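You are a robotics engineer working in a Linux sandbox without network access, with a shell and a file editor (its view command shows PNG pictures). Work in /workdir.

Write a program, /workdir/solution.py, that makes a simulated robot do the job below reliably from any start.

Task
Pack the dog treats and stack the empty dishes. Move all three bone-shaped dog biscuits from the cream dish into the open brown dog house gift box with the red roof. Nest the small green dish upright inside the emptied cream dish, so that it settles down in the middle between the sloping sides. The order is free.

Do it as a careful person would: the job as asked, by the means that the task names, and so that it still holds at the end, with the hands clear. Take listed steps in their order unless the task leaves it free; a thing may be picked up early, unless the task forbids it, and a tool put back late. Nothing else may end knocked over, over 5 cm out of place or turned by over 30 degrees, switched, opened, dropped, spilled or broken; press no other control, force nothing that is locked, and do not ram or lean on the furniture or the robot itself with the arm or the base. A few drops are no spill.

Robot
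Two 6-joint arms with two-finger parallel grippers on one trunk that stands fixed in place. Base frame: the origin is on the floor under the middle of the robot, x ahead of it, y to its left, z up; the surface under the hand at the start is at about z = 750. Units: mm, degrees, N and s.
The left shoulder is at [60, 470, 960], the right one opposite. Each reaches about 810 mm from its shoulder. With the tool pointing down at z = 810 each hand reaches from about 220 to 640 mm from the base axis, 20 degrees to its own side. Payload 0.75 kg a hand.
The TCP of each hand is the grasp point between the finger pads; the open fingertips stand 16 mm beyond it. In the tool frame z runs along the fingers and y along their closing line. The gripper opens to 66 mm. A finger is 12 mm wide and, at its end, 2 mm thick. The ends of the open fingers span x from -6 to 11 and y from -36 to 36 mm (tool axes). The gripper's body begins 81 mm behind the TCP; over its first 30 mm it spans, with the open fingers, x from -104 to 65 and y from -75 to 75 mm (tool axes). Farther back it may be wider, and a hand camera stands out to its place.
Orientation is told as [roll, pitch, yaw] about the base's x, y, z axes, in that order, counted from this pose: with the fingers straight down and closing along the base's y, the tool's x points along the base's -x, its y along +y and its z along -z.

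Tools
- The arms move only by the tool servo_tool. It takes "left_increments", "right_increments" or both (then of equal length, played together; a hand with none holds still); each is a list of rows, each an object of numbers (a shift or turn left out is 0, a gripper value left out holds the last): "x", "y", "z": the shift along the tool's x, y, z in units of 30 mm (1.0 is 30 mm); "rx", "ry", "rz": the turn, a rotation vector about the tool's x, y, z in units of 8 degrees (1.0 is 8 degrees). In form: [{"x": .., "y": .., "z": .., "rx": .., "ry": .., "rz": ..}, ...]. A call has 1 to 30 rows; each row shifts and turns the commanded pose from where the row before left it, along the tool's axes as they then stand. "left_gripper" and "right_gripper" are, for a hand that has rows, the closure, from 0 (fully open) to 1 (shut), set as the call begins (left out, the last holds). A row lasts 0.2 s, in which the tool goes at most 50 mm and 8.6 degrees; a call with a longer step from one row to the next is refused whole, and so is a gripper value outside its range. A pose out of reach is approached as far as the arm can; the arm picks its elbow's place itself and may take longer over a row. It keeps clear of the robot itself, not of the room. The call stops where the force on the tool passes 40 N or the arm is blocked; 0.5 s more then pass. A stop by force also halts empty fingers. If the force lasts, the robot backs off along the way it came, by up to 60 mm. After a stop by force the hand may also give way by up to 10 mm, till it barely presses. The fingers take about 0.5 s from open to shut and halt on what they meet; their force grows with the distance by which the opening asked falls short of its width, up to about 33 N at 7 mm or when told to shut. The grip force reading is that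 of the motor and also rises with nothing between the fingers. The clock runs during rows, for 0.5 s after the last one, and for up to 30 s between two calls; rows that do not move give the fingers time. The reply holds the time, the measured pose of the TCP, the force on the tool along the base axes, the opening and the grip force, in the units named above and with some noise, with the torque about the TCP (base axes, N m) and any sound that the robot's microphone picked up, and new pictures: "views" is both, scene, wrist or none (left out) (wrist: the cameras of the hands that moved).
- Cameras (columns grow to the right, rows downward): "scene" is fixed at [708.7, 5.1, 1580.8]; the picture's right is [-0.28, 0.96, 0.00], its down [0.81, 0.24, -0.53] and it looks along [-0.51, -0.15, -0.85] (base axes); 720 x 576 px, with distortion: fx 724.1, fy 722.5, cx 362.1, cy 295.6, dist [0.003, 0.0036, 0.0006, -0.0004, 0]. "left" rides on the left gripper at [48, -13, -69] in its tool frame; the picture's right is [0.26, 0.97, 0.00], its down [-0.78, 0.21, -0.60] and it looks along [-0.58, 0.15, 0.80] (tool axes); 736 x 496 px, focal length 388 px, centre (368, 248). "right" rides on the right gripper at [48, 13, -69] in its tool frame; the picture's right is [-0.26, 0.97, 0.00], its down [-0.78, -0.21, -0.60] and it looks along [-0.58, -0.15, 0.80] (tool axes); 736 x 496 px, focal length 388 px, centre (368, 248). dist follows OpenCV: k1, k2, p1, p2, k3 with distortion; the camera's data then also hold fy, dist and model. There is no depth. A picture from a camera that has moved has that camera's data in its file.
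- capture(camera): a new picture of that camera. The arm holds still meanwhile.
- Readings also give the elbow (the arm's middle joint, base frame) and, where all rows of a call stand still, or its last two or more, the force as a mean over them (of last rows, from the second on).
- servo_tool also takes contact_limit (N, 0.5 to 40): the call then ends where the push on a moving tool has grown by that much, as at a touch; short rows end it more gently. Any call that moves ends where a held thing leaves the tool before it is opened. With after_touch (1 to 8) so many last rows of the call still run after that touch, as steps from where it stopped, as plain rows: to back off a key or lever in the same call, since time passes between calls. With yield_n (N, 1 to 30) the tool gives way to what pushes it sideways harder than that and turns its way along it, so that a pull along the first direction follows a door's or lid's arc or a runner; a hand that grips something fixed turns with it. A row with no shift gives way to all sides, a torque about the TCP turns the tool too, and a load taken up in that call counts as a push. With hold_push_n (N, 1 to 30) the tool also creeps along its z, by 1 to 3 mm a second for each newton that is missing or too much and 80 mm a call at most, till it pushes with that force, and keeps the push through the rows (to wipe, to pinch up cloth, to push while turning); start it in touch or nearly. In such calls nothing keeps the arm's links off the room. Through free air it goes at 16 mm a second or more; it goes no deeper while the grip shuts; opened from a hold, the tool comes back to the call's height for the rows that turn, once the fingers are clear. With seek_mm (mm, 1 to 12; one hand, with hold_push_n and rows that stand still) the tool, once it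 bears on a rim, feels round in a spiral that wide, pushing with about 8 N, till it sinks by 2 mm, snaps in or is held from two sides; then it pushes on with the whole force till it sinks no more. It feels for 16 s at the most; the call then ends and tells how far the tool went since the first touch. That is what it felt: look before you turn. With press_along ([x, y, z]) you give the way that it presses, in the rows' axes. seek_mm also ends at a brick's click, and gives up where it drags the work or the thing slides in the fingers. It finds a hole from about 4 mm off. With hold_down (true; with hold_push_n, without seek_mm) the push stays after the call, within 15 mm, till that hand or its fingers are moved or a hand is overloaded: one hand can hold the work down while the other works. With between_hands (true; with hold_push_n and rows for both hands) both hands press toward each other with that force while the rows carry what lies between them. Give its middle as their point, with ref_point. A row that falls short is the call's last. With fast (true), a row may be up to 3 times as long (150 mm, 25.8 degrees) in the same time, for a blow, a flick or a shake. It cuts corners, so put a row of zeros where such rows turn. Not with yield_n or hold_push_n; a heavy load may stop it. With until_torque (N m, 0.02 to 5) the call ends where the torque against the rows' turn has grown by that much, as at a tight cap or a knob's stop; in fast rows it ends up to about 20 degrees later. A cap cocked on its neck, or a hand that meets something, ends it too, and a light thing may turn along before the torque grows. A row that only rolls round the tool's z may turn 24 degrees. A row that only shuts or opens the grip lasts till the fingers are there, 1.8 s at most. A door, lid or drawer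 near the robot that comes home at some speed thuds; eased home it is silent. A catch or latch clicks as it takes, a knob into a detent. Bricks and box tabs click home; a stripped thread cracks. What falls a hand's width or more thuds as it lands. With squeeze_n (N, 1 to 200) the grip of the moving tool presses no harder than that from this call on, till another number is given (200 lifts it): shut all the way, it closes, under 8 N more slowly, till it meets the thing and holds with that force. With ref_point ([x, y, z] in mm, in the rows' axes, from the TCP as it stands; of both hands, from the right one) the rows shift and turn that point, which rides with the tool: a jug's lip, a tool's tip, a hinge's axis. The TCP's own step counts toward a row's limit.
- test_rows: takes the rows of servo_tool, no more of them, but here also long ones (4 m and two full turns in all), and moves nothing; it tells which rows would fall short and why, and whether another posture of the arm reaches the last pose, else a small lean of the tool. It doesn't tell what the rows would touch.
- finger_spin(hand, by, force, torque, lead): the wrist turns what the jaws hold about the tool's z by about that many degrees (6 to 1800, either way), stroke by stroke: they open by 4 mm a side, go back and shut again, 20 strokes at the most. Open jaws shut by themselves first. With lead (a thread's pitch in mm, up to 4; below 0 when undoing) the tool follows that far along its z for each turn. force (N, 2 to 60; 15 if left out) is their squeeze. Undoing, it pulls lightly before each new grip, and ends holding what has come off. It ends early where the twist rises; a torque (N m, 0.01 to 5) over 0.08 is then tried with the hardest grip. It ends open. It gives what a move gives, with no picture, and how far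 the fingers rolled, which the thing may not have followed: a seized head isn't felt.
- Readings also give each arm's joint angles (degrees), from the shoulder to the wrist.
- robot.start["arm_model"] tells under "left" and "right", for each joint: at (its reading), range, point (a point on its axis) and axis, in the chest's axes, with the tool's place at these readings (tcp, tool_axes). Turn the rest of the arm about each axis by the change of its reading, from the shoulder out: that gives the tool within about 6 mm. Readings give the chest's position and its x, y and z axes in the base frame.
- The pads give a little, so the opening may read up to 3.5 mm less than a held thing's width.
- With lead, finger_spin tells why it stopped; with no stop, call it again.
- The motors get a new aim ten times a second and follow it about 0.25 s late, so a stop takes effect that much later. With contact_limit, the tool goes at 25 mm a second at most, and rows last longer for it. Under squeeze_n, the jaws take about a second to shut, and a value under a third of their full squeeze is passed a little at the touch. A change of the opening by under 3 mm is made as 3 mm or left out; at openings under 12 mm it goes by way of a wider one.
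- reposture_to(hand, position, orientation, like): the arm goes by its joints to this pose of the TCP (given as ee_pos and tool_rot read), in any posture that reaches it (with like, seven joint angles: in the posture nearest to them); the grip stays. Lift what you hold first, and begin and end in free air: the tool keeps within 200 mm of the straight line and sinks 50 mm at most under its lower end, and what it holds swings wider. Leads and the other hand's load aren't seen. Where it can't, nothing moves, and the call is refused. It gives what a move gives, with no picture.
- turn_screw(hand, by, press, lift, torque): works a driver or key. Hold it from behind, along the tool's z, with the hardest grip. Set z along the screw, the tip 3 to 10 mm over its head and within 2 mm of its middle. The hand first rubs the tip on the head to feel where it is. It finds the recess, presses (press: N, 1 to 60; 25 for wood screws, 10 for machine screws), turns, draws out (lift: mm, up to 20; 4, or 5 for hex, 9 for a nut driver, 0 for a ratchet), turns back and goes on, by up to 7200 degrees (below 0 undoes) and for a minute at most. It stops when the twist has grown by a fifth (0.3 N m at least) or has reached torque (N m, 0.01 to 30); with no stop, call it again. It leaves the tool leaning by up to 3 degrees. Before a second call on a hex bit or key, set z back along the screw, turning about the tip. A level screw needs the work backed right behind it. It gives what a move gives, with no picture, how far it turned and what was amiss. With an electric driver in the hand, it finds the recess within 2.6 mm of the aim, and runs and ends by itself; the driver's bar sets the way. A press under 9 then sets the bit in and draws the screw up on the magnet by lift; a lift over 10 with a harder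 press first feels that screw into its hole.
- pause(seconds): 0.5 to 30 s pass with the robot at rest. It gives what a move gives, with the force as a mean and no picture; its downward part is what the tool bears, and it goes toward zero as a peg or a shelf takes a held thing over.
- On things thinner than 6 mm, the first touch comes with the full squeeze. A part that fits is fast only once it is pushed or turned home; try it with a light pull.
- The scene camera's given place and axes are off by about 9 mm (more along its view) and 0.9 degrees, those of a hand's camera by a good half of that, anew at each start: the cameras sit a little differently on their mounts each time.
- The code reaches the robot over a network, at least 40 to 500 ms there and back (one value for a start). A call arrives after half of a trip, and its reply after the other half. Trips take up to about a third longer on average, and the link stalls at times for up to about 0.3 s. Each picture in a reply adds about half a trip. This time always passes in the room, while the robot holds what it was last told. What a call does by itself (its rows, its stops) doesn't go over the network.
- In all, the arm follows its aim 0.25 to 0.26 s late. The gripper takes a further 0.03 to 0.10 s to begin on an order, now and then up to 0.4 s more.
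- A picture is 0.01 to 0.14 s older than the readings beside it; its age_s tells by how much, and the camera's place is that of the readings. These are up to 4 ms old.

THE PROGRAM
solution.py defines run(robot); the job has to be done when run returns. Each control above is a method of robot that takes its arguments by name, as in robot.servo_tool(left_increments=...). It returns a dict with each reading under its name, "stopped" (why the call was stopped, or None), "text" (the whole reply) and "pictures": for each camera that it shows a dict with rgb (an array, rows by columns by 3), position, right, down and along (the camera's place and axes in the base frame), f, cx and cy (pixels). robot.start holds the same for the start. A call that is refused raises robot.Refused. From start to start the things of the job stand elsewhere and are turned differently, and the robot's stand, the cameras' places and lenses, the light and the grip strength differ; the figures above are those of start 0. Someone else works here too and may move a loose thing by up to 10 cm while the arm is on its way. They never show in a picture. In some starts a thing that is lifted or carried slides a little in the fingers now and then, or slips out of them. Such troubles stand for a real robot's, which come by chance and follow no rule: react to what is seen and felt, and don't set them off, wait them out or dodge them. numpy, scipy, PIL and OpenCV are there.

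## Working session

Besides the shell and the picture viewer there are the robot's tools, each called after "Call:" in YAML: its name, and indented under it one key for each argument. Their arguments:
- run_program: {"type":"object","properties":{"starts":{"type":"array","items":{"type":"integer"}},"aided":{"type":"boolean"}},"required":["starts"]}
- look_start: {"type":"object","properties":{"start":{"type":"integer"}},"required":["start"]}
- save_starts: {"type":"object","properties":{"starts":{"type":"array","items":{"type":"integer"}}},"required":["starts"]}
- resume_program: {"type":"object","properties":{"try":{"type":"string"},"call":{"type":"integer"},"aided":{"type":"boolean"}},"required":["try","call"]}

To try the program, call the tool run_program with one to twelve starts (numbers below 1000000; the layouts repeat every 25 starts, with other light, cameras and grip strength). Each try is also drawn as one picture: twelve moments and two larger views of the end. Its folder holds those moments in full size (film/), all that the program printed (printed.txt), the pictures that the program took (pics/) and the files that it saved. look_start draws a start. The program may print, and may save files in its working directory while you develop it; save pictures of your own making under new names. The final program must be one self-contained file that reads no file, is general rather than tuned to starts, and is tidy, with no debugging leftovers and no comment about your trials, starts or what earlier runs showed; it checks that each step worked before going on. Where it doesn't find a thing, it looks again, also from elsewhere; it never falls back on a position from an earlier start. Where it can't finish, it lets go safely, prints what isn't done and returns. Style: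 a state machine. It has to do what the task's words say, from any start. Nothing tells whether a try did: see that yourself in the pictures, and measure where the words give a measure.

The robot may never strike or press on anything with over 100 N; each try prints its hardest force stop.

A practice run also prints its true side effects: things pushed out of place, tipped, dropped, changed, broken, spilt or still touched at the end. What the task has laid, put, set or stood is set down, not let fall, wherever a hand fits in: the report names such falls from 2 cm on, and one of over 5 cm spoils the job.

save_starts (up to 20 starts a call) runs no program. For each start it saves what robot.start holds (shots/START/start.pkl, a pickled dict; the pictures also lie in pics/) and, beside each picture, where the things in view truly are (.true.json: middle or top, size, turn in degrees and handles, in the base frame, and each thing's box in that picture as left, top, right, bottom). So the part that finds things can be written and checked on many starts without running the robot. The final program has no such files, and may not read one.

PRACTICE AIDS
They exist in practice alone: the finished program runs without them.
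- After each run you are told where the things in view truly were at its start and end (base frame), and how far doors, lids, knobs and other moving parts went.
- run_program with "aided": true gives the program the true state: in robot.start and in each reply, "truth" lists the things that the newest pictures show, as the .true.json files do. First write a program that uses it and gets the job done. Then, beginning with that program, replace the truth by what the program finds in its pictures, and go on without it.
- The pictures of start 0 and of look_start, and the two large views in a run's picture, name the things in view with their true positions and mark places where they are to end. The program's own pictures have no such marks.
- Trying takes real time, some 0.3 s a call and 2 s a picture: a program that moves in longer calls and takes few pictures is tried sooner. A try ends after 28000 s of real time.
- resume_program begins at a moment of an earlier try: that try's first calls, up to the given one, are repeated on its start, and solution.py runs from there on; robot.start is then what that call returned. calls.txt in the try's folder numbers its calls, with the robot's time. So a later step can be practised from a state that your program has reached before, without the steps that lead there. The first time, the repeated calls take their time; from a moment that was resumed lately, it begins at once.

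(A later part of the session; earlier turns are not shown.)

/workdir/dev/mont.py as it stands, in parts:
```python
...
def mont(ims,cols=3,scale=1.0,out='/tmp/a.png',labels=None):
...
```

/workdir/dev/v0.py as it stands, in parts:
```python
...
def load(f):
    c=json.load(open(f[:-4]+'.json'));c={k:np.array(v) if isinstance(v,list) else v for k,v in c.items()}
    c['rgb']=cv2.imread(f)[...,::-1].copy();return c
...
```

```bash
cd /workdir && cat dev/v0.py dev/data.py dev/cal_f.py dev/cal_b.py dev/cal_d.py dev/mont.py
```

```text
exec(open('/workdir/src/10_base.py').read())
import sys,glob,json,pickle; sys.path.insert(0,'/workdir/dev')
from mont import mont
from scipy.optimize import least_squares
def mount_nominal(h):
    s=SIDE[h]
    R=np.array([[-0.256*s,0.967,0],[-0.777,-0.206*s,-0.595],[-0.576,-0.1525*s,0.803]]).T
    u,_,v=np.linalg.svd(R);return frame((48.0,12.6*s,-69.3),u@v)
def load(f):
    c=json.load(open(f[:-4]+'.json'));c={k:np.array(v) if isinstance(v,list) else v for k,v in c.items()}
    c['rgb']=cv2.imread(f)[...,::-1].copy();return c
class View:
    def __init__(s,c,white=None):
        s.rgb=cv2.GaussianBlur(c['rgb'].astype(np.float32),(0,0),0.8)
        R=np.stack([c['right'],c['down'],c['along']],1);u,_,v=np.linalg.svd(R)
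        s.pose=frame(c['position'],u@v);s.f=np.array([c['f'],c.get('fy',c['f'])]);s.c=np.array([c['cx'],c['cy']])-0.5
        L=np.log(s.rgb+4);a=L[...,0]-L[...,1];b=L[...,1]-L[...,2];k=(s.rgb[...,1]>70)&(np.abs(a)<0.2)&(np.abs(b)<0.2)
        s.a=a-np.median(a[k]);s.b=b-np.median(b[k]);s.y=s.rgb[...,1]/np.median(s.rgb[...,1][k])
    def project(s,P):
        d=(P-place(s.pose))@axes(s.pose);return d[...,:2]/np.maximum(d[...,2:],1)*s.f+s.c
    def inside(s,uv,m=3): return (uv>m).all(-1)&(uv<np.array(s.rgb.shape[1::-1])-1-m).all(-1)
    def edges(s,uv,n,gate,reach):
        t=np.arange(-reach-3,reach+3.01,0.5)
        g=(uv[:,None]+t[:,None]*n[:,None]).astype(np.float32)
        smp=lambda im:cv2.remap(im,g[...,0],g[...,1],cv2.INTER_LINEAR,borderMode=cv2.BORDER_REPLICATE)
        c=smp(s.rgb);d=np.linalg.norm(c[:,8:-4]-c[:,4:-8],axis=2)
        if gate is not None:
            k=smp(gate);gt=np.clip(k[:,:-12]-k[:,12:],0,1);gt=gt>0.4*gt.max(1,keepdims=True)+0.05
        else: gt=1
        t=t[6:-6];sc=np.minimum(d,25+0.1*d)*gt*np.exp(-0.5*(t/reach)**2)
        pk=np.zeros(d.shape,bool);pk[:,1:-1]=(d[:,1:-1]>=d[:,:-2])&(d[:,1:-1]>d[:,2:]);sc=sc*pk
        i=np.clip(sc.argmax(1),1,len(t)-2);r=np.arange(len(i));l,m,h=d[r,i-1],d[r,i],d[r,i+1]
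        return t[i]+0.25*(l-h)/np.minimum(l-2*m+h,-1e-6),sc[r,i]
def hull_samples(view,pose,V,step=6):
    uv=view.project(apply(pose,V));h=cv2.convexHull(uv.astype(np.float32),returnPoints=False)[:,0]
    dep=((apply(pose,V)-place(view.pose))@axes(view.pose))[:,2]
    I,J,F,N=[],[],[],[];c=uv[h].mean(0)
    for i,j in zip(h,np.roll(h,-1)):
        e=uv[j]-uv[i];L=np.linalg.norm(e);k=max(1,int(L/step));n=np.array([e[1],-e[0]])/L
        if n@(uv[i]-c)<0:n=-n
        for f in (np.arange(k)+.5)/k: I.append(i);J.append(j);F.append(f*dep[i]/(f*dep[i]+(1-f)*dep[j]));N.append(n)
    return np.array(I),np.array(J),np.array(F)[:,None],np.array(N)
def draw(im,uv,col=(0,255,0),S=1):
    for p in uv: cv2.circle(im,tuple(np.round((p*S+(S-1)/2)*8).astype(int).tolist()),8,col,-1,cv2.LINE_AA,3)
def delta(x): return frame(x[:3],turn(*x[3:6]))
from dev.v0 import *
X=pickle.load(open('/workdir/dev/mounts.pkl','rb'))
def truth(s):
    T=json.load(open(f'/workdir/shots/{s%25}/pics/000_scene.true.json'))['things'];o={}
    for t in T: o.setdefault(t['name'],[]).append(t)
    r=o['gift box roof'][0];b=o['dog house gift box'][0];c=o['treat dish'][0];g=o['bead dish'][0]
    return dict(box=upright(*r['pivot'][:2],750,b['yaw']),cream=upright(*c['centre'][:2],750,c['yaw']),green=upright(*g['centre'][:2],750,g['yaw']),bis=[upright(*t['centre'][:2],756.5,t['yaw']) for t in o['dog biscuit']])
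FV=lambda g,s:np.array([[x,s*(g/2+y),z] for xs,ys,z in(((-.86,9.09),(-.05,1.64),16),((-15,17.1),(3.7,18.9),-24),((-26,29),(6,27),-50)) for x in xs for y in ys])
def wrist_views():
    out=[]
    for run,s in(('003_start0',0),('004_start0',0),('006_start7',7),('006_start8',8),('006_start11',11)):
        for f in sorted(glob.glob(f'/workdir/runs/{run}/pics/*_right.png')):
            if run.startswith('003') and f[-13:-10] in('048','049','050','051'): continue
            if run.startswith('006') and f[-13:-10]=='004': continue
            v=View(load(f));v.tool=v.pose@inverse(mount_nominal('right'));v.pose=v.pose@delta(X[(s,'right')]);v.name=run+f[-14:-10];v.s=s
            m=np.ones(v.y.shape,np.uint8)
            for sd in(1,-1): cv2.fillConvexPoly(m,cv2.convexHull(v.project(apply(v.tool,FV(66,sd))).astype(np.int32)),0)
            v.free=cv2.erode(m,np.ones((11,11)));v.bgr=load(f)['rgb'][...,::-1];out.append(v)
    return out
def isfree(v,uv):
    ok=v.inside(uv,4);i=np.clip(uv,0,[735,495]).astype(int);return ok&(v.free[i[:,1],i[:,0]]>0)
from dev.v0 import *
np.set_printoptions(precision=2,suppress=True,linewidth=200)
data=[]
for s in range(0,24):
    st=pickle.load(open(f'shots/{s}/start.pkl','rb'))
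    for h in HANDS: data.append(((s,h),st['pictures'][h],66.))
for l in pickle.load(open('runs/003_start0/log.pkl','rb')):
    o=l['o']
    if 'right' in o['pictures'] and 10<o['right_opening']<60: data.append(((0,'right'),o['pictures']['right'],o['right_opening']))
for s in(7,8,11): data.append(((s,'right'),load(f'runs/006_start{s}/pics/004_right.png'),36.1))
keys=sorted(set(d[0] for d in data));X={k:np.zeros(6) for k in keys}
sh=np.array([-1.5,8.5,0,1.5,-16.9,16.1,3.7,18.0,16.])
def verts(sh,g,s):
    return np.array([[x,s*(g/2+y),z] for xs,ys,z in((sh[0:2],sh[2:4],sh[8]),(sh[4:6],sh[6:8],sh[8]-40)) for x in xs for y in ys])
views=[View(d[1]) for d in data]
sig=np.array([3,3,3,.35,.35,.35])
for reach in(40,25,12,6,3,3,2):
    obs=[]
    for (k,c,g),v in zip(data,views):
        v.pose=mount_nominal(k[1])@delta(X[k])
        for s in(1,-1):
            V=verts(sh,g,s);I,J,F,N=hull_samples(v,np.eye(4),V,5);P=V[I]*(1-F)+V[J]*F;uv=v.project(P)
            ok=v.inside(uv)&(P[:,2]>-15);I,J,F,N,uv=I[ok],J[ok],F[ok],N[ok],uv[ok]
            t,sc=v.edges(uv,N,(1-ramp(v.y,0.35,0.7)).astype(np.float32),reach);ok=sc>10
            obs.append((k,v,g,s,I[ok],J[ok],F[ok],N[ok],(uv+N*t[:,None])[ok]))
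    def res(o,sh,x):
        k,v,g,s,I,J,F,N,T=o;v.pose=mount_nominal(k[1])@delta(x);V=verts(sh,g,s)
        return ((v.project(V[I]*(1-F)+V[J]*F)-T)*N).sum(1)
    for k in keys:
        oo=[o for o in obs if o[0]==k]
        X[k]=least_squares(lambda x:np.concatenate([res(o,sh,x) for o in oo]+[x/sig]),X[k],loss='soft_l1',f_scale=max(0.5,reach/6)).x
    if reach<=12:
        import scipy.sparse as sp
        idx=[0,1,2,3,4,5,6,7]
        def f(z):
            s2=sh.copy();s2[idx]=z[:8];return np.concatenate([res(o,s2,z[8+6*keys.index(o[0]):][:6]) for o in obs]+[(z[8:].reshape(-1,6)/sig).ravel()])
        z=np.concatenate([sh[idx]]+[X[k] for k in keys]);n=len(f(z));S=sp.lil_matrix((n,len(z)));r=0
        for o in obs:
            m=len(o[4]);S[r:r+m,:8]=1;j=8+6*keys.index(o[0]);S[r:r+m,j:j+6]=1;r+=m
        for j in range(len(z)-8): S[r+j,8+j]=1
        z=least_squares(f,z,jac_sparsity=S,loss='soft_l1',f_scale=0.5,max_nfev=25,x_scale='jac').x;sh[idx]=z[:8]
        for i,k in enumerate(keys): X[k]=z[8+6*i:][:6]
        print(reach,sh,np.median(np.abs(f(z))))
A=np.array([place(mount_nominal(k[1])@delta(X[k]))-place(mount_nominal(k[1])) for k in keys]);print(A.mean(0),A.std(0),np.abs(A).max(0),np.array([X[k][3:] for k in keys]).std(0))
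pickle.dump(X,open('dev/mounts.pkl','wb'))
ims=[]
for i in(0,3,49,len(data)-1):
    (k,c,g),v=data[i],views[i];v.pose=mount_nominal(k[1])@delta(X[k]);im=cv2.resize(c['rgb'][...,::-1],None,fx=2,fy=2)
    for s in(1,-1):
        V=verts(sh,g,s);I,J,F,N=hull_samples(v,np.eye(4),V,5);draw(im,v.project(V[I]*(1-F)+V[J]*F),S=2)
    ims.append(im[180:700,250:1200])
mont(ims,2,0.9)
from dev.data import *
import scipy.sparse as sp
np.set_printoptions(precision=2,suppress=True,linewidth=200)
names='hw hd eave ridge  rl ry rz rtop  fl fy0 fz0 fy1 fz1'.split()
sh=np.array([40,32,55,87, 43.5,38.5,50,88, 43.5,0,88,50,112.])
def verts(p):
    hw,hd,ev,rg,rl,ry,rz,rt,fl,fy0,fz0,fy1,fz1=p
    g=[(-hd,0),(hd,0),(hd,ev),(0,rg),(-hd,ev)]
    return np.array([[x,y,z] for x in(-hw,hw) for y,z in g]+[[-rl,0,rt],[rl,0,rt],[rl,ry,rz],[-rl,ry,rz]]+[[-fl,fy0,fz0],[fl,fy0,fz0],[fl,fy1,fz1],[-fl,fy1,fz1]],float)
FACES=[([0,1,2,3,4],1),([5,6,7,8,9],1),([0,5,9,4],1),([1,6,7,2],1),([0,1,6,5],1),([10,11,12,13],2),([14,15,16,17],2)]
EDGES=sorted({tuple(sorted((f[i],f[i-1]))) for f,_ in FACES for i in range(len(f))})
def cast(V,o,d):
    best=np.full(len(d),1e9);cl=np.zeros(len(d),int)
    for f,c in FACES:
        P=V[f];n=np.cross(P[1]-P[0],P[2]-P[0]);t=((P[0]-o)@n)/(d@n+1e-12);Q=o+d*t[:,None]
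        e=np.cross(n,np.roll(P,-1,0)-P);ok=(Q@e.T-(P*e).sum(1)>=0).all(1)&(t>0)&(t<best);best[ok]=t[ok];cl[ok]=c
    return cl,best
def samples(v,pose,V):
    I=np.repeat([e[0] for e in EDGES],14);J=np.repeat([e[1] for e in EDGES],14);F=np.tile((np.arange(14)+.5)/14,len(EDGES))[:,None]
    P=V[I]*(1-F)+V[J]*F;uv=v.project(apply(pose,P));t=unit(v.project(apply(pose,P+0.01*(V[J]-V[I])))-uv);N=t[:,::-1]*[1,-1]
    cam=inverse(pose)@v.pose;o=place(cam);ray=lambda u:unit(np.c_[(u-v.c)/v.f,np.ones(len(u))]@axes(cam).T)
    (c1,d1),(c2,d2)=cast(V,o,ray(uv+N*.3)),cast(V,o,ray(uv-N*.3));(e1,_),(e2,_)=cast(V,o,ray(uv+N*4)),cast(V,o,ray(uv-N*4))
    D=np.linalg.norm(P-o,axis=1);own=np.where(I<10,1,2)
    ok=(c1!=c2)&(np.minimum(d1,d2)>D-2.5)&(e1==c1)&(e2==c2)&isfree(v,uv)&(np.maximum(c1,c2)==own)
    N=N*np.where(c1>c2,-1,1)[:,None]
    return I[ok],J[ok],F[ok],N[ok],own[ok],uv[ok]
views=[]
for v in wrist_views():
    v.O=truth(v.s)['box'];v.x=np.zeros(6)
    if len(samples(v,v.O,verts(sh))[0])>90 and np.linalg.norm(place(v.O)-place(v.pose))<380:
        v.red=(ramp(v.a,0.45,0.75)*(1-ramp(v.b,.2,.4))).astype(np.float32);v.warm=ramp(v.a+v.b,0.2,0.45).astype(np.float32);views.append(v)
print(len(views))
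for reach in(30,20,12,6,4,3,2,2):
    obs=[]
    for v in views:
        I,J,F,N,own,uv=samples(v,v.O@delta(v.x),verts(sh));t=np.zeros(len(I));sc=t.copy()
        for k,g in((1,v.warm),(2,v.red)):
            m=own==k
            if m.any(): t[m],sc[m]=v.edges(uv[m],N[m],g,reach)
        ok=sc>6;obs.append((v,I[ok],J[ok],F[ok],N[ok],(uv+N*t[:,None])[ok]))
    def res(o,sh,x):
        v,I,J,F,N,T=o;V=verts(sh);return ((v.project(apply(v.O@delta(x),V[I]*(1-F)+V[J]*F))-T)*N).sum(1)
    for o in obs: o[0].x=least_squares(lambda x:np.r_[res(o,sh,x),x/[10,10,10,3,3,3]],o[0].x,loss='cauchy',f_scale=max(.5,reach/4)).x
    if reach<=6:
        idx=[0,1,2,3,5,6,7,8,9,10,11,12];n0=len(idx)
        def f(z):
            s2=sh.copy();s2[idx]=z[:n0];return np.concatenate([res(o,s2,z[n0+6*i:][:6]) for i,o in enumerate(obs)])
        z=np.concatenate([sh[idx]]+[v.x for v in views]);S=sp.lil_matrix((len(f(z)),len(z)));r=0
        for i,o in enumerate(obs): m=len(o[1]);S[r:r+m,:n0]=1;S[r:r+m,n0+6*i:n0+6*i+6]=1;r+=m
        z=least_squares(f,z,jac_sparsity=S,loss='cauchy',f_scale=0.5,max_nfev=30,x_scale='jac').x;sh[idx]=z[:n0]
        for i,v in enumerate(views): v.x=z[n0+6*i:][:6]
        print(reach,dict(zip(names,sh.round(2).tolist())),np.median(np.abs(f(z))).round(2))
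for v in views:
    Tt=v.O@inverse(v.O@delta(v.x))@v.tool
    print(v.name,place(v.tool),'dp',place(Tt)-place(v.tool),'rot world',turn_of(axes(Tt)@axes(v.tool).T),'tool',turn_of(axes(v.tool).T@axes(Tt)))
ims=[]
for v in views[2::3][:8]:
    uv=samples(v,v.O@delta(v.x),verts(sh))[-1];im=cv2.resize(v.bgr,None,fx=2,fy=2);draw(im,uv,S=2);c=np.clip(uv.mean(0)*2-230,0,[1012,532]).astype(int);ims.append(im[c[1]:c[1]+460,c[0]:c[0]+460])
mont(ims,4,1)
from dev.data import *
np.set_printoptions(precision=1,suppress=True,linewidth=200)
ERR={0:([1.3,-2,3.2],[-1.1,0,-1.5]),7:([0,-3,4.5],[.3,2,-.5]),8:([1.3,4,.5],[-2.5,-2.6,-.8]),11:([2.7,-.5,-1],[-3.3,-2.5,2])}
V=wrist_views();ims=[]
for v in V:
    dp,dr=ERR[v.s];T=frame(place(v.tool)+dp,turn(*dr)@axes(v.tool));v.pose=T@inverse(v.tool)@v.pose;v.tool=T
    for name,r,z in(('cream',61,32),('green',44.5,29)):
        O=truth(v.s)[name];P=ring(r,z,72);uv=v.project(apply(O,P))
        d=place(v.pose)-place(O)
        if isfree(v,uv).mean()<0.75 or d[2]<1.5*np.hypot(*d[:2]): continue
        x=np.zeros(3)
        for reach in(20,10,5,4):
            uv=v.project(apply(shifted(O,x),P));N=unit(v.project(apply(shifted(O,x),ring(r+.1,z,72)))-uv);ok=isfree(v,uv)
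            t,sc=v.edges(uv,N,ramp(-v.a,.08,.18).astype(np.float32) if name=='green' else None,reach);ok&=sc>5;Tg=uv+N*t[:,None]
            x=least_squares(lambda x:((v.project(apply(shifted(O,x),P))-Tg)*N).sum(1)[ok],x,loss='cauchy',f_scale=2).x
        ray=np.c_[(Tg-v.c)/v.f,np.ones(72)]@axes(v.pose).T;Q=place(v.pose)+ray*((750+z+x[2]-v.pose[2,3])/ray[:,2])[:,None];Q=apply(inverse(shifted(O,x)),Q);rr=np.hypot(Q[:,0],Q[:,1])-r
        print(name,v.name,x,np.where(ok,rr,np.nan)[::4])
        if v.name in('006_start7/017','006_start11/017','006_start7/020','006_start11/020'):
            S=4 if name=='green' else 7;zz=z if name=='green' else 15.5;g=np.arange(-50,50,1/S) if name=='green' else np.arange(-35,35,1/S);u,w=np.meshgrid(g,g)
            if name=='green':S=5;g=np.arange(-49,49,1/S);u,w=np.meshgrid(g,g)
            m=v.project(apply(shifted(O,x),np.stack([u,-w,0*u+zz],-1))).astype(np.float32);im=cv2.remap(np.ascontiguousarray(v.bgr),m[...,0],m[...,1],cv2.INTER_CUBIC)
            for k in range(-40,41,10):
                p=int((k-g[0])*S);cv2.line(im,(p,0),(p,999),(255,0,0),1);cv2.line(im,(0,p),(999,p),(255,0,0),1)
            ims.append(im)
mont(ims,4,1)
import sys,cv2,numpy as np
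def mont(ims,cols=3,scale=1.0,out='/tmp/a.png',labels=None):
    ims=[cv2.resize(i,None,fx=scale,fy=scale,interpolation=cv2.INTER_AREA if scale<1 else cv2.INTER_CUBIC) if scale!=1 else i.copy() for i in ims]
    h=max(i.shape[0] for i in ims);w=max(i.shape[1] for i in ims)
    rows=(len(ims)+cols-1)//cols
    m=np.zeros((rows*h,cols*w,3),np.uint8)
    for k,i in enumerate(ims):
        i=np.ascontiguousarray(i)
        if labels: cv2.putText(i,str(labels[k]),(4,16),0,0.55,(0,255,255),2)
        m[k//cols*h:k//cols*h+i.shape[0],k%cols*w:k%cols*w+i.shape[1]]=i
    cv2.imwrite(out,m)
if __name__=='__main__':
    cols=int(sys.argv[1]);sc=float(sys.argv[2]);fs=sys.argv[3:]
    mont([cv2.imread(f) for f in fs],cols,sc,labels=[f.split('/')[-1][:-4] for f in fs])
```

```bash
cd /workdir && cat tab.py && python3 tab.py | head -40; cat shots/0/pics/000_scene.true.json | head -c 3500; python3 dev/mont.py 3 0.7 shots/{0,1,2,3,4,5}/pics/000_scene.png
```

```text
import json,pickle,sys
for s in range(40):
    t=json.load(open(f'shots/{s}/pics/000_scene.true.json'))['things']
    st=pickle.load(open(f'shots/{s}/start.pkl','rb'))
    print('---',s,'L',st['left_ee_pos'],'R',st['right_ee_pos'],'cam',st['pictures']['scene']['position'],round(st['pictures']['scene']['f']),'chest',st['chest position'])
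    for o in t:
        if o['name'] in('dog biscuit','dog house gift box','bead dish','treat dish'):
            print('   ',o['name'],o['centre'],o['size'],o['yaw'],o['tilt'],o['foot_top_z'])
        if o['name']=='gift box roof': print('   roof',o['centre'],o['pivot'],o['now'],o['handles'])
--- 0 L [345.7, 75.0, 1022.8] R [370.2, -274.1, 1061.3] cam [ 708.7    5.1 1580.8] 724 chest [-0.1, 0.1, 960.0]
    dog biscuit [278.0, 4.0, 761.0] [37.0, 16.0, 9.0] -87.0 0 [757.0, 766.0]
    dog house gift box [491.0, -55.0, 794.0] [87.0, 71.0, 88.0] 12.0 0 [750.0, 838.0]
    dog biscuit [300.0, 0.0, 761.0] [37.0, 16.0, 9.0] -94.0 0 [757.0, 766.0]
    dog biscuit [322.0, -4.0, 761.0] [37.0, 16.0, 9.0] -88.0 0 [757.0, 766.0]
    bead dish [321.0, -293.0, 765.0] [90.0, 88.0, 29.0] -139.0 0 [750.0, 779.0]
    treat dish [300.0, 0.0, 766.0] [124.0, 121.0, 32.0] -90.0 0 [750.0, 782.0]
   roof [487.0, -34.0, 850.0] [492.0, -58.0, 838.0] 200.0 [[482.0, -13.0, 860.0]]
--- 1 L [279.7, 76.4, 1050.5] R [351.2, -227.4, 1056.2] cam [ 800.6  301.4 1385.5] 789 chest [0.0, 0.1, 959.8]
    dog biscuit [378.0, -46.0, 761.0] [37.0, 16.0, 9.0] -87.0 0 [757.0, 766.0]
    dog house gift box [542.0, -132.0, 794.0] [87.0, 71.0, 88.0] 157.0 0 [750.0, 838.0]
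    dog biscuit [400.0, -50.0, 761.0] [37.0, 16.0, 9.0] -94.0 0 [757.0, 766.0]
    dog biscuit [422.0, -54.0, 761.0] [37.0, 16.0, 9.0] -88.0 0 [757.0, 766.0]
    bead dish [458.0, -255.0, 765.0] [90.0, 88.0, 29.0] -87.0 0 [750.0, 779.0]
    treat dish [400.0, -50.0, 766.0] [124.0, 121.0, 32.0] -90.0 0 [750.0, 782.0]
   roof [533.0, -152.0, 850.0] [543.0, -129.0, 838.0] 200.0 [[525.0, -171.0, 860.0]]
--- 2 L [351.3, 46.1, 1022.8] R [349.1, -231.0, 1079.7] cam [ 695.6 -451.5 1552.7] 676 chest [-0.1, -0.0, 959.9]
    dog biscuit [328.0, -46.0, 761.0] [37.0, 16.0, 9.0] -87.0 0 [757.0, 766.0]
    dog house gift box [531.0, -37.0, 794.0] [87.0, 71.0, 88.0] -136.0 0 [750.0, 838.0]
    dog biscuit [350.0, -50.0, 761.0] [37.0, 16.0, 9.0] -94.0 0 [757.0, 766.0]
    dog biscuit [372.0, -54.0, 761.0] [37.0, 16.0, 9.0] -88.0 0 [757.0, 766.0]
    bead dish [343.0, -317.0, 765.0] [90.0, 88.0, 29.0] 76.0 0 [750.0, 779.0]
    treat dish [350.0, -50.0, 766.0] [124.0, 121.0, 32.0] -90.0 0 [750.0, 782.0]
   roof [546.0, -53.0, 850.0] [529.0, -35.0, 838.0] 200.0 [[561.0, -68.0, 860.0]]
--- 3 L [332.3, 121.4, 1024.2] R [295.1, -196.1, 1123.2] cam [ 924.5   86.  1418.3] 697 chest [0.1, 0.3, 960.0]
    dog biscuit [378.0, 4.0, 761.0] [37.0, 16.0, 9.0] -87.0 0 [757.0, 766.0]
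    dog house gift box [568.0, 10.0, 794.0] [87.0, 71.0, 88.0] -15.0 0 [750.0, 838.0]
    dog biscuit [400.0, 0.0, 761.0] [37.0, 16.0, 9.0] -94.0 0 [757.0, 766.0]
    dog biscuit [422.0, -4.0, 761.0] [37.0, 16.0, 9.0] -88.0 0 [757.0, 766.0]
    bead dish [395.0, -257.0, 765.0] [90.0, 88.0, 29.0] 100.0 0 [750.0, 779.0]
    treat dish [400.0, 0.0, 766.0] [124.0, 121.0, 32.0] -90.0 0 [750.0, 782.0]
   roof [573.0, 31.0, 850.0] [567.0, 7.0, 838.0] 200.0 [[579.0, 52.0, 860.0]]
--- 4 L [271.4, 103.9, 1076.6] R [329.0, -130.4, 1023.5] cam [ 869.1 -102.3 1525.2] 666 chest [-0.2, -0.0, 960.0]
    dog biscuit [328.0, 54.0, 761.0] [37.0, 16.0, 9.0] -87.0 0 [757.0, 766.0]
    dog house gift box [566.0, 46.0, 794.0] [87.0, 71.0, 88.0] 164.0 0 [750.0, 838.0]
    dog biscuit [350.0, 50.0, 761.0] [37.0, 16.0, 9.0] -94.0 0 [757.0, 766.0]
    dog biscuit [372.0, 46.0, 761.0] [37.0, 16.0, 9.0] -88.0 0 [757.0, 766.0]
    bead dish [367.0, -222.0, 765.0] [90.0, 88.0, 29.0] 61.0 0 [750.0, 779.0]
    treat dish [350.0, 50.0, 766.0] [124.0, 121.0, 32.0] -90.0 0 [750.0, 782.0]
   roof [560.0, 25.0, 850.0] [567.0, 49.0, 838.0] 200.0 [[555.0, 5.0, 860.0]]
{"time_s": 0.0, "things": [{"name": "dog biscuit", "centre": [278.0, 4.0, 761.0], "size": [37.0, 16.0, 9.0], "yaw": -87.0, "tilt": 0, "foot_top_z": [757.0, 766.0], "box": [454, 357, 485, 377]}, {"name": "dog house gift box", "centre": [491.0, -55.0, 794.0], "size": [87.0, 71.0, 88.0], "yaw": 12.0, "tilt": 0, "foot_top_z": [750.0, 838.0], "box": [342, 463, 410, 557]}, {"name": "dog biscuit", "centre": [300.0, 0.0, 761.0], "size": [37.0, 16.0, 9.0], "yaw": -94.0, "tilt": 0, "foot_top_z": [757.0, 766.0], "box": [447, 370, 478, 392]}, {"name": "dog biscuit", "centre": [322.0, -4.0, 761.0], "size": [37.0, 16.0, 9.0], "yaw": -88.0, "tilt": 0, "foot_top_z":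 [757.0, 766.0], "box": [440, 386, 472, 407]}, {"name": "bead dish", "centre": [321.0, -293.0, 765.0], "size": [90.0, 88.0, 29.0], "yaw": -139.0, "tilt": 0, "foot_top_z": [750.0, 779.0], "box": [198, 301, 269, 363]}, {"name": "treat dish", "centre": [300.0, 0.0, 766.0], "size": [124.0, 121.0, 32.0], "yaw": -90.0, "tilt": 0, "foot_top_z": [750.0, 782.0], "box": [414, 330, 516, 422]}, {"name": "gift box roof", "centre": [487.0, -34.0, 850.0], "handles": [[482.0, -13.0, 860.0]], "moves": "turns", "axis": [-0.98, -0.21, 0.0], "pivot": [492.0, -58.0, 838.0], "now": 200.0, "shut_open": [0.0, 200.0], "box": [374, 453, 428, 541]}, {"name": "small acrylic block", "centre": [536.0, -320.0, 762.0], "size": [42.0, 48.0, 17.0], "yaw": -85.0, "tilt": 0, "foot_top_z": [753.0, 770.0], "box": [116, 465, 169, 515]}, {"name": "stamping platform lid", "centre": [495.0, 240.0, 764.0], "handles": [[402.0, 240.0, 765.0]], "moves": "turns", "axis": [0.0, 1.0, 0.0], "pivot": [584.0, 240.0, 764.0], "now": -0.3, "shut_open": [0.0, 180.0], "box": [574, 503, 726, 594]}, {"name": "stamping platform", "centre": [499.0, 240.0, 759.0], "size": [150.0, 178.0, 17.0], "yaw": -90.0, "tilt": 0, "foot_top_z": [750.0, 767.0], "box": [572, 506, 721, 594]}, {"name": "woof word stamp", "centre": [515.0, 235.0, 760.0], "size": [38.0, 14.0, 3.0], "yaw": 90.0, "tilt": 180, "foot_top_z": [758.0, 761.0]}, {"name": "white card scrap", "centre": [533.0, -190.0, 750.0], "corners": [[575.0, -244.0, 750.0], [575.0, -136.0, 750.0], [491.0, -135.0, 750.0], [491.0, -243.0, 750.0]], "top_z": 750.0, "own_corners": [[491.0, -135.0, 750.0], [491.0, -243.0, 750.0], [575.0, -244.0, 750.0], [575.0, -136.0, 750.0]], "lies_open": 1.0, "box": [193, 474, 310, 575]}, {"name": "dog stamp", "centre": [622.0, -302.0, 769.0], "size": [49.0,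 54.0, 3.0], "yaw": -90.0, "tilt": 0, "foot_top_z": [767.0, 770.0], "box": [94, 539, 149, 594]}, {"name": "large acrylic block", "centre": [623.0, -303.0, 758.0], "size": [71.0, 81.0, 17.0], "yaw": 90.0, "tilt": 180, "foot_top_z": [750.0, 767.0], "box": [74, 525, 168, 594]}, {"name": "black ink pad", "centre": [629.0, -404.0, 760.0], "size": [100.0, 69.0, 15.0], "yaw": -109.0, "tilt": 180, "foot_top_z": [753.0, 768.0], "box": [-11, 503, 84, 594]}, {"name": "black ink pad lid", "centre": [629.0, -404.0, 755.0], "size": [97.0, 66.0, 11.0], "yaw": -109.0, "tilt": 180, "foot_top_z": [750.0, 761.0], "box": [52, 548, 85, 594]}]}Traceback (most recent call last):
  File "/workdir/tab.py", line 8, in <module>
    print('   ',o['name'],o['centre'],o['size'],o['yaw'],o['tilt'],o['foot_top_z'])
    ~~~~~^^^^^^^^^^^^^^^^^^^^^^^^^^^^^^^^^^^^^^^^^^^^^^^^^^^^^^^^^^^^^^^^^^^^^^^^^^
BrokenPipeError: [Errno 32] Broken pipe
```

View /tmp/a.png

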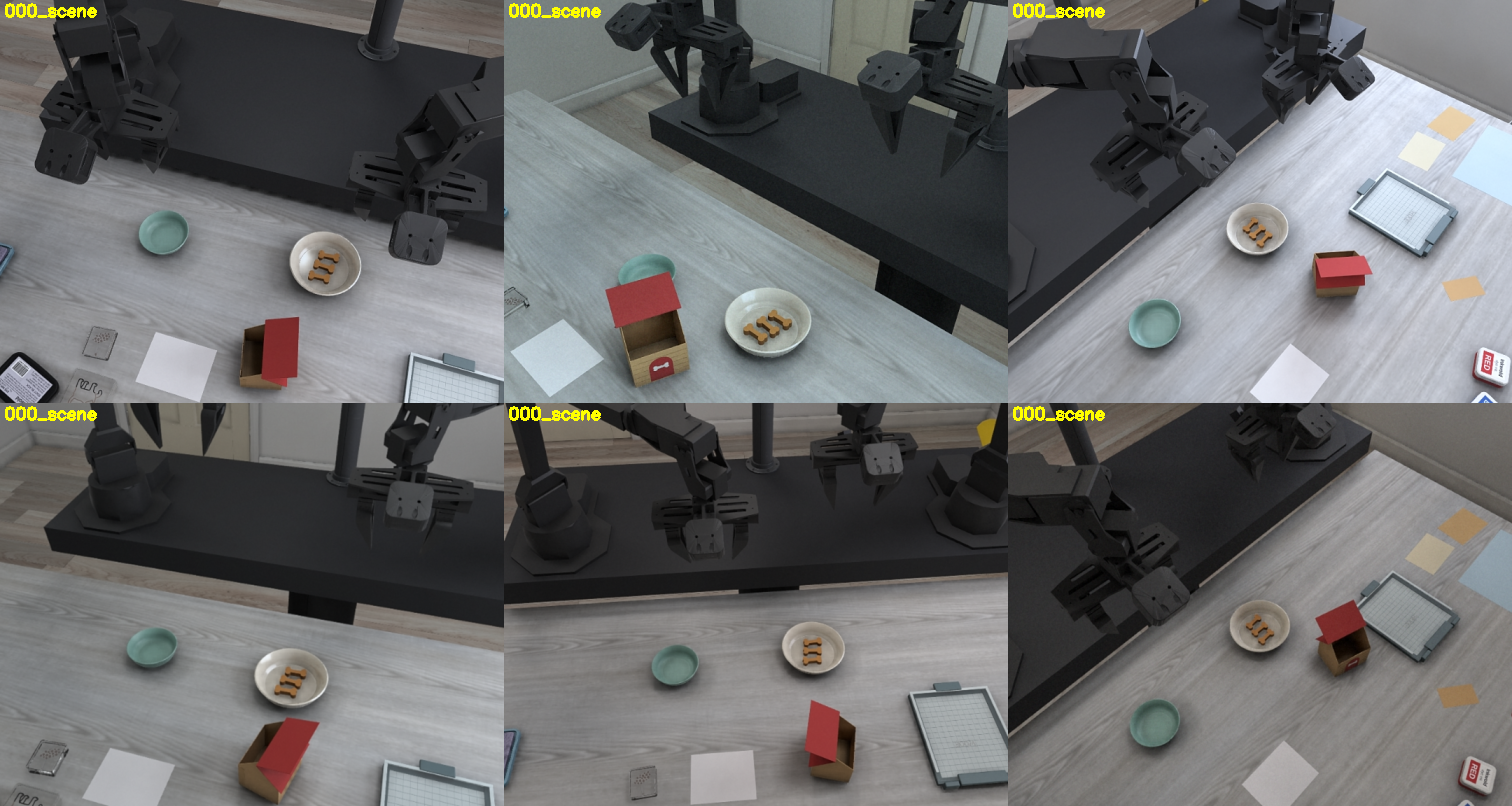

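```bash
cd /workdir && ls runs/006_start7/pics runs/005_start0/pics | head -80; cat dev/e4.py; python3 dev/mont.py 3 0.7 $(ls runs/006_start7/pics/*_right.png | head -9); for s in $(seq 0 24); do python3 - <<E
import json
t=json.load(open('shots/$s/pics/000_scene.true.json'))['things']
d={o['name']:o for o in t}
print($s,'box',d['gift box roof']['pivot'][:2],d['dog house gift box']['yaw'],'cream',d['treat dish']['centre'][:2],'green',d['bead dish']['centre'][:2] if 'bead dish' in d else None)
E
done
```

```text
runs/005_start0/pics:
000_left.json
000_left.png
000_right.json
000_right.png
000_scene.json
000_scene.png
006_right.json
006_right.png
011_right.json
011_right.png
015_right.json
015_right.png
026_right.json
026_right.png
031_right.json
031_right.png
039_right.json
039_right.png
039_scene.json
039_scene.png
043_right.json
043_right.png
043_scene.json
043_scene.png
044_right.json
044_right.png
044_scene.json
044_scene.png
048_right.json
048_right.png
048_scene.json
048_scene.png

runs/006_start7/pics:
000_left.json
000_left.png
000_right.json
000_right.png
000_scene.json
000_scene.png
004_right.json
004_right.png
006_right.json
006_right.png
008_right.json
008_right.png
009_right.json
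009_right.png
010_right.json
010_right.png
012_right.json
012_right.png
013_right.json
013_right.png
014_right.json
014_right.png
016_right.json
016_right.png
017_right.json
017_right.png
018_right.json
018_right.png
020_right.json
020_right.png
021_right.json
021_right.png
022_right.json
022_right.png
def heading(h,p):
    d=np.array(p[:2])-[60,-470*sg(h)];return np.degrees(np.arctan2(d[1],d[0]))
def aim(h,target,dist,spin,lean0=0,ahead=0):
    az=heading(h,target)
    for lean in range(lean0,70,3):
        R=rv([0,0,az])@rv([0,-lean,0])@R0@rv([0,0,spin])
        p=np.array(target)-R@np.array([-ahead,0,dist])
        q=ik(h,p,R)
        if q is not None and q[2]>32 and abs(q[5])<165 and q[4]>15: return p,R
def run(robot):
    LOG.append(dict(tag='start',o=robot.start))
    T={t['name']:t for t in robot.start['truth']}
    arms={h:Arm(robot,h) for h in('left','right')}
    park={'left':[300,330,1050],'right':[300,-330,1050]}
    for h in arms: arms[h].go(park[h],R0)
    box=np.array(T['dog house gift box']['centre']);cr=np.array(T['treat dish']['centre']);gr=np.array(T['bead dish']['centre'])
    for h in('right','left'):
        a=arms[h]
        def shot(tag,*k,**kw):
            r=aim(h,*k,**kw)
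            if r is not None: a.go(*r,tag=tag,views='wrist',still=1,step=35,turn=7)
        a.go(park[h],R0,grip=0.45,still=3,views='wrist',tag='fing')
        a.go(park[h],R0,grip=0,still=3)
        top=box+[0,0,40]
        shot('box',top,200,0,15,100)
        shot('box',top,130,0,15,40)
        shot('box',top,110,70,15,30)
        shot('box',top,110,-70,15,30)
        shot('box',top,160,-20,35,30)
        shot('cream',cr,190,0,0,80)
        shot('cream',cr,120,sg(h)*55,0,40)
        shot('cream',cr,70,sg(h)*55,0,20)
        shot('cream',cr,70,-sg(h)*35,0,20)
        shot('cream',cr,150,0,25,60)
        if h=='right':
            shot('green',gr,150,0,0,60)
            shot('green',gr,80,0,0,25)
            shot('green',gr,90,60,25,30)
            shot('green',gr,90,0,40,60)
            shot('green',gr,200,0,0,60)
        a.go(park[h],R0,step=35,turn=7)
    save()
0 box [492.0, -58.0] 12.0 cream [300.0, 0.0] green [321.0, -293.0]
1 box [543.0, -129.0] 157.0 cream [400.0, -50.0] green [458.0, -255.0]
2 box [529.0, -35.0] -136.0 cream [350.0, -50.0] green [343.0, -317.0]
3 box [567.0, 7.0] -15.0 cream [400.0, 0.0] green [395.0, -257.0]
4 box [567.0, 49.0] 164.0 cream [350.0, 50.0] green [367.0, -222.0]
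5 box [510.0, 73.0] 72.0 cream [350.0, 0.0] green [355.0, -279.0]
6 box [661.0, -72.0] 86.0 cream [350.0, -50.0] green [290.0, -254.0]
7 box [519.0, -28.0] -83.0 cream [350.0, 0.0] green [304.0, -161.0]
8 box [553.0, -33.0] -137.0 cream [350.0, 0.0] green [325.0, -296.0]
9 box [628.0, 86.0] -1.0 cream [300.0, 50.0] green [280.0, -221.0]
10 box [538.0, 74.0] 24.0 cream [350.0, 50.0] green [337.0, -154.0]
11 box [433.0, -22.0] -142.0 cream [300.0, 50.0] green [243.0, -220.0]
12 box [427.0, -24.0] -48.0 cream [300.0, -50.0] green [322.0, -188.0]
13 box [567.0, 9.0] -104.0 cream [400.0, 0.0] green [401.0, -260.0]
14 box [560.0, -36.0] 20.0 cream [350.0, -50.0] green [361.0, -231.0]
15 box [620.0, 139.0] 97.0 cream [350.0, 50.0] green [402.0, -112.0]
16 box [515.0, 72.0] -133.0 cream [350.0, 0.0] green [338.0, -177.0]
17 box [507.0, 33.0] 37.0 cream [350.0, 0.0] green [406.0, -233.0]
18 box [498.0, 0.0] 37.0 cream [350.0, 50.0] green [407.0, -129.0]
19 box [488.0, 14.0] -165.0 cream [350.0, 0.0] green [310.0, -150.0]
20 box [504.0, -71.0] -6.0 cream [350.0, 0.0] green [359.0, -269.0]
21 box [505.0, 83.0] -36.0 cream [300.0, 50.0] green [285.0, -95.0]
22 box [581.0, 115.0] 23.0 cream [350.0, 50.0] green [329.0, -162.0]
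23 box [499.0, 102.0] 155.0 cream [350.0, 0.0] green [383.0, -257.0]
24 box [547.0, -50.0] 50.0 cream [300.0, -50.0] green [353.0, -310.0]
```

View /tmp/a.png

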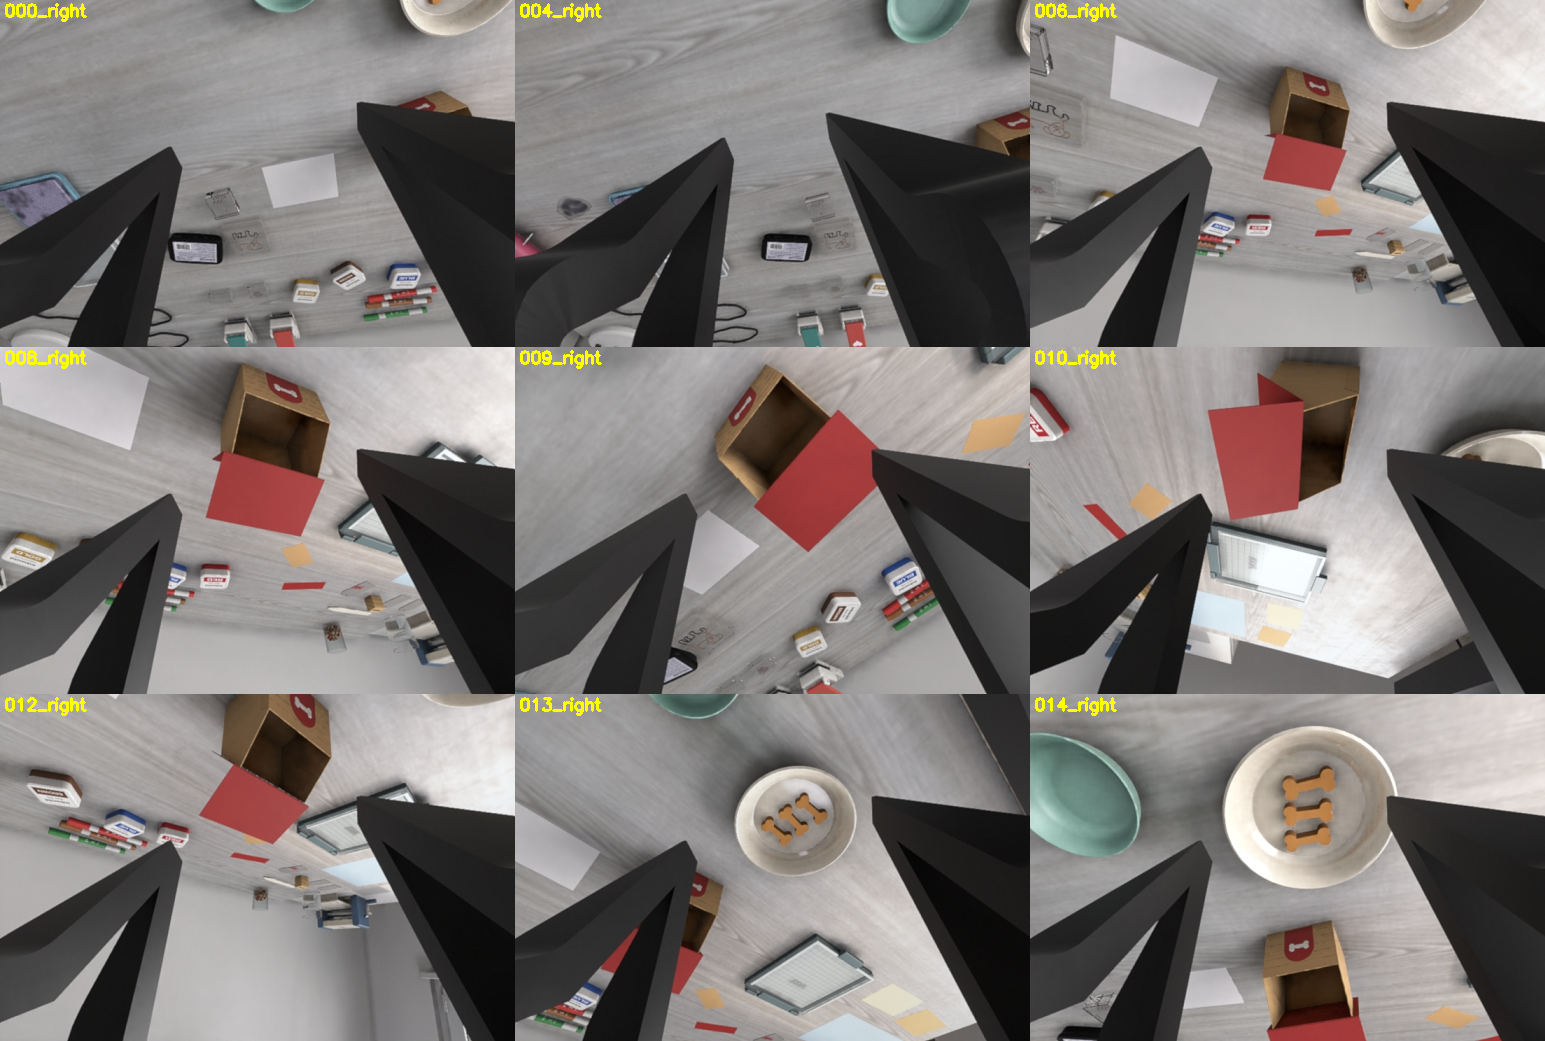

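```bash
cd /workdir && python3 - <<'E'
import cv2,glob,sys
sys.path.insert(0,'dev')
from mont import mont
ims=[]
for s in (7,11):
    for n in ('016','018','021','022','024','025'):
        f=glob.glob(f'runs/006_start{s}/pics/{n}_right.png')
        if f: ims.append(cv2.imread(f[0])[:300,150:620])
print(sorted(glob.glob('runs/006_start7/pics/*.png'))[-8:])
mont(ims,4,0.85)
E
```

```text
['runs/006_start7/pics/013_right.png', 'runs/006_start7/pics/014_right.png', 'runs/006_start7/pics/016_right.png', 'runs/006_start7/pics/017_right.png', 'runs/006_start7/pics/018_right.png', 'runs/006_start7/pics/020_right.png', 'runs/006_start7/pics/021_right.png', 'runs/006_start7/pics/022_right.png']
```

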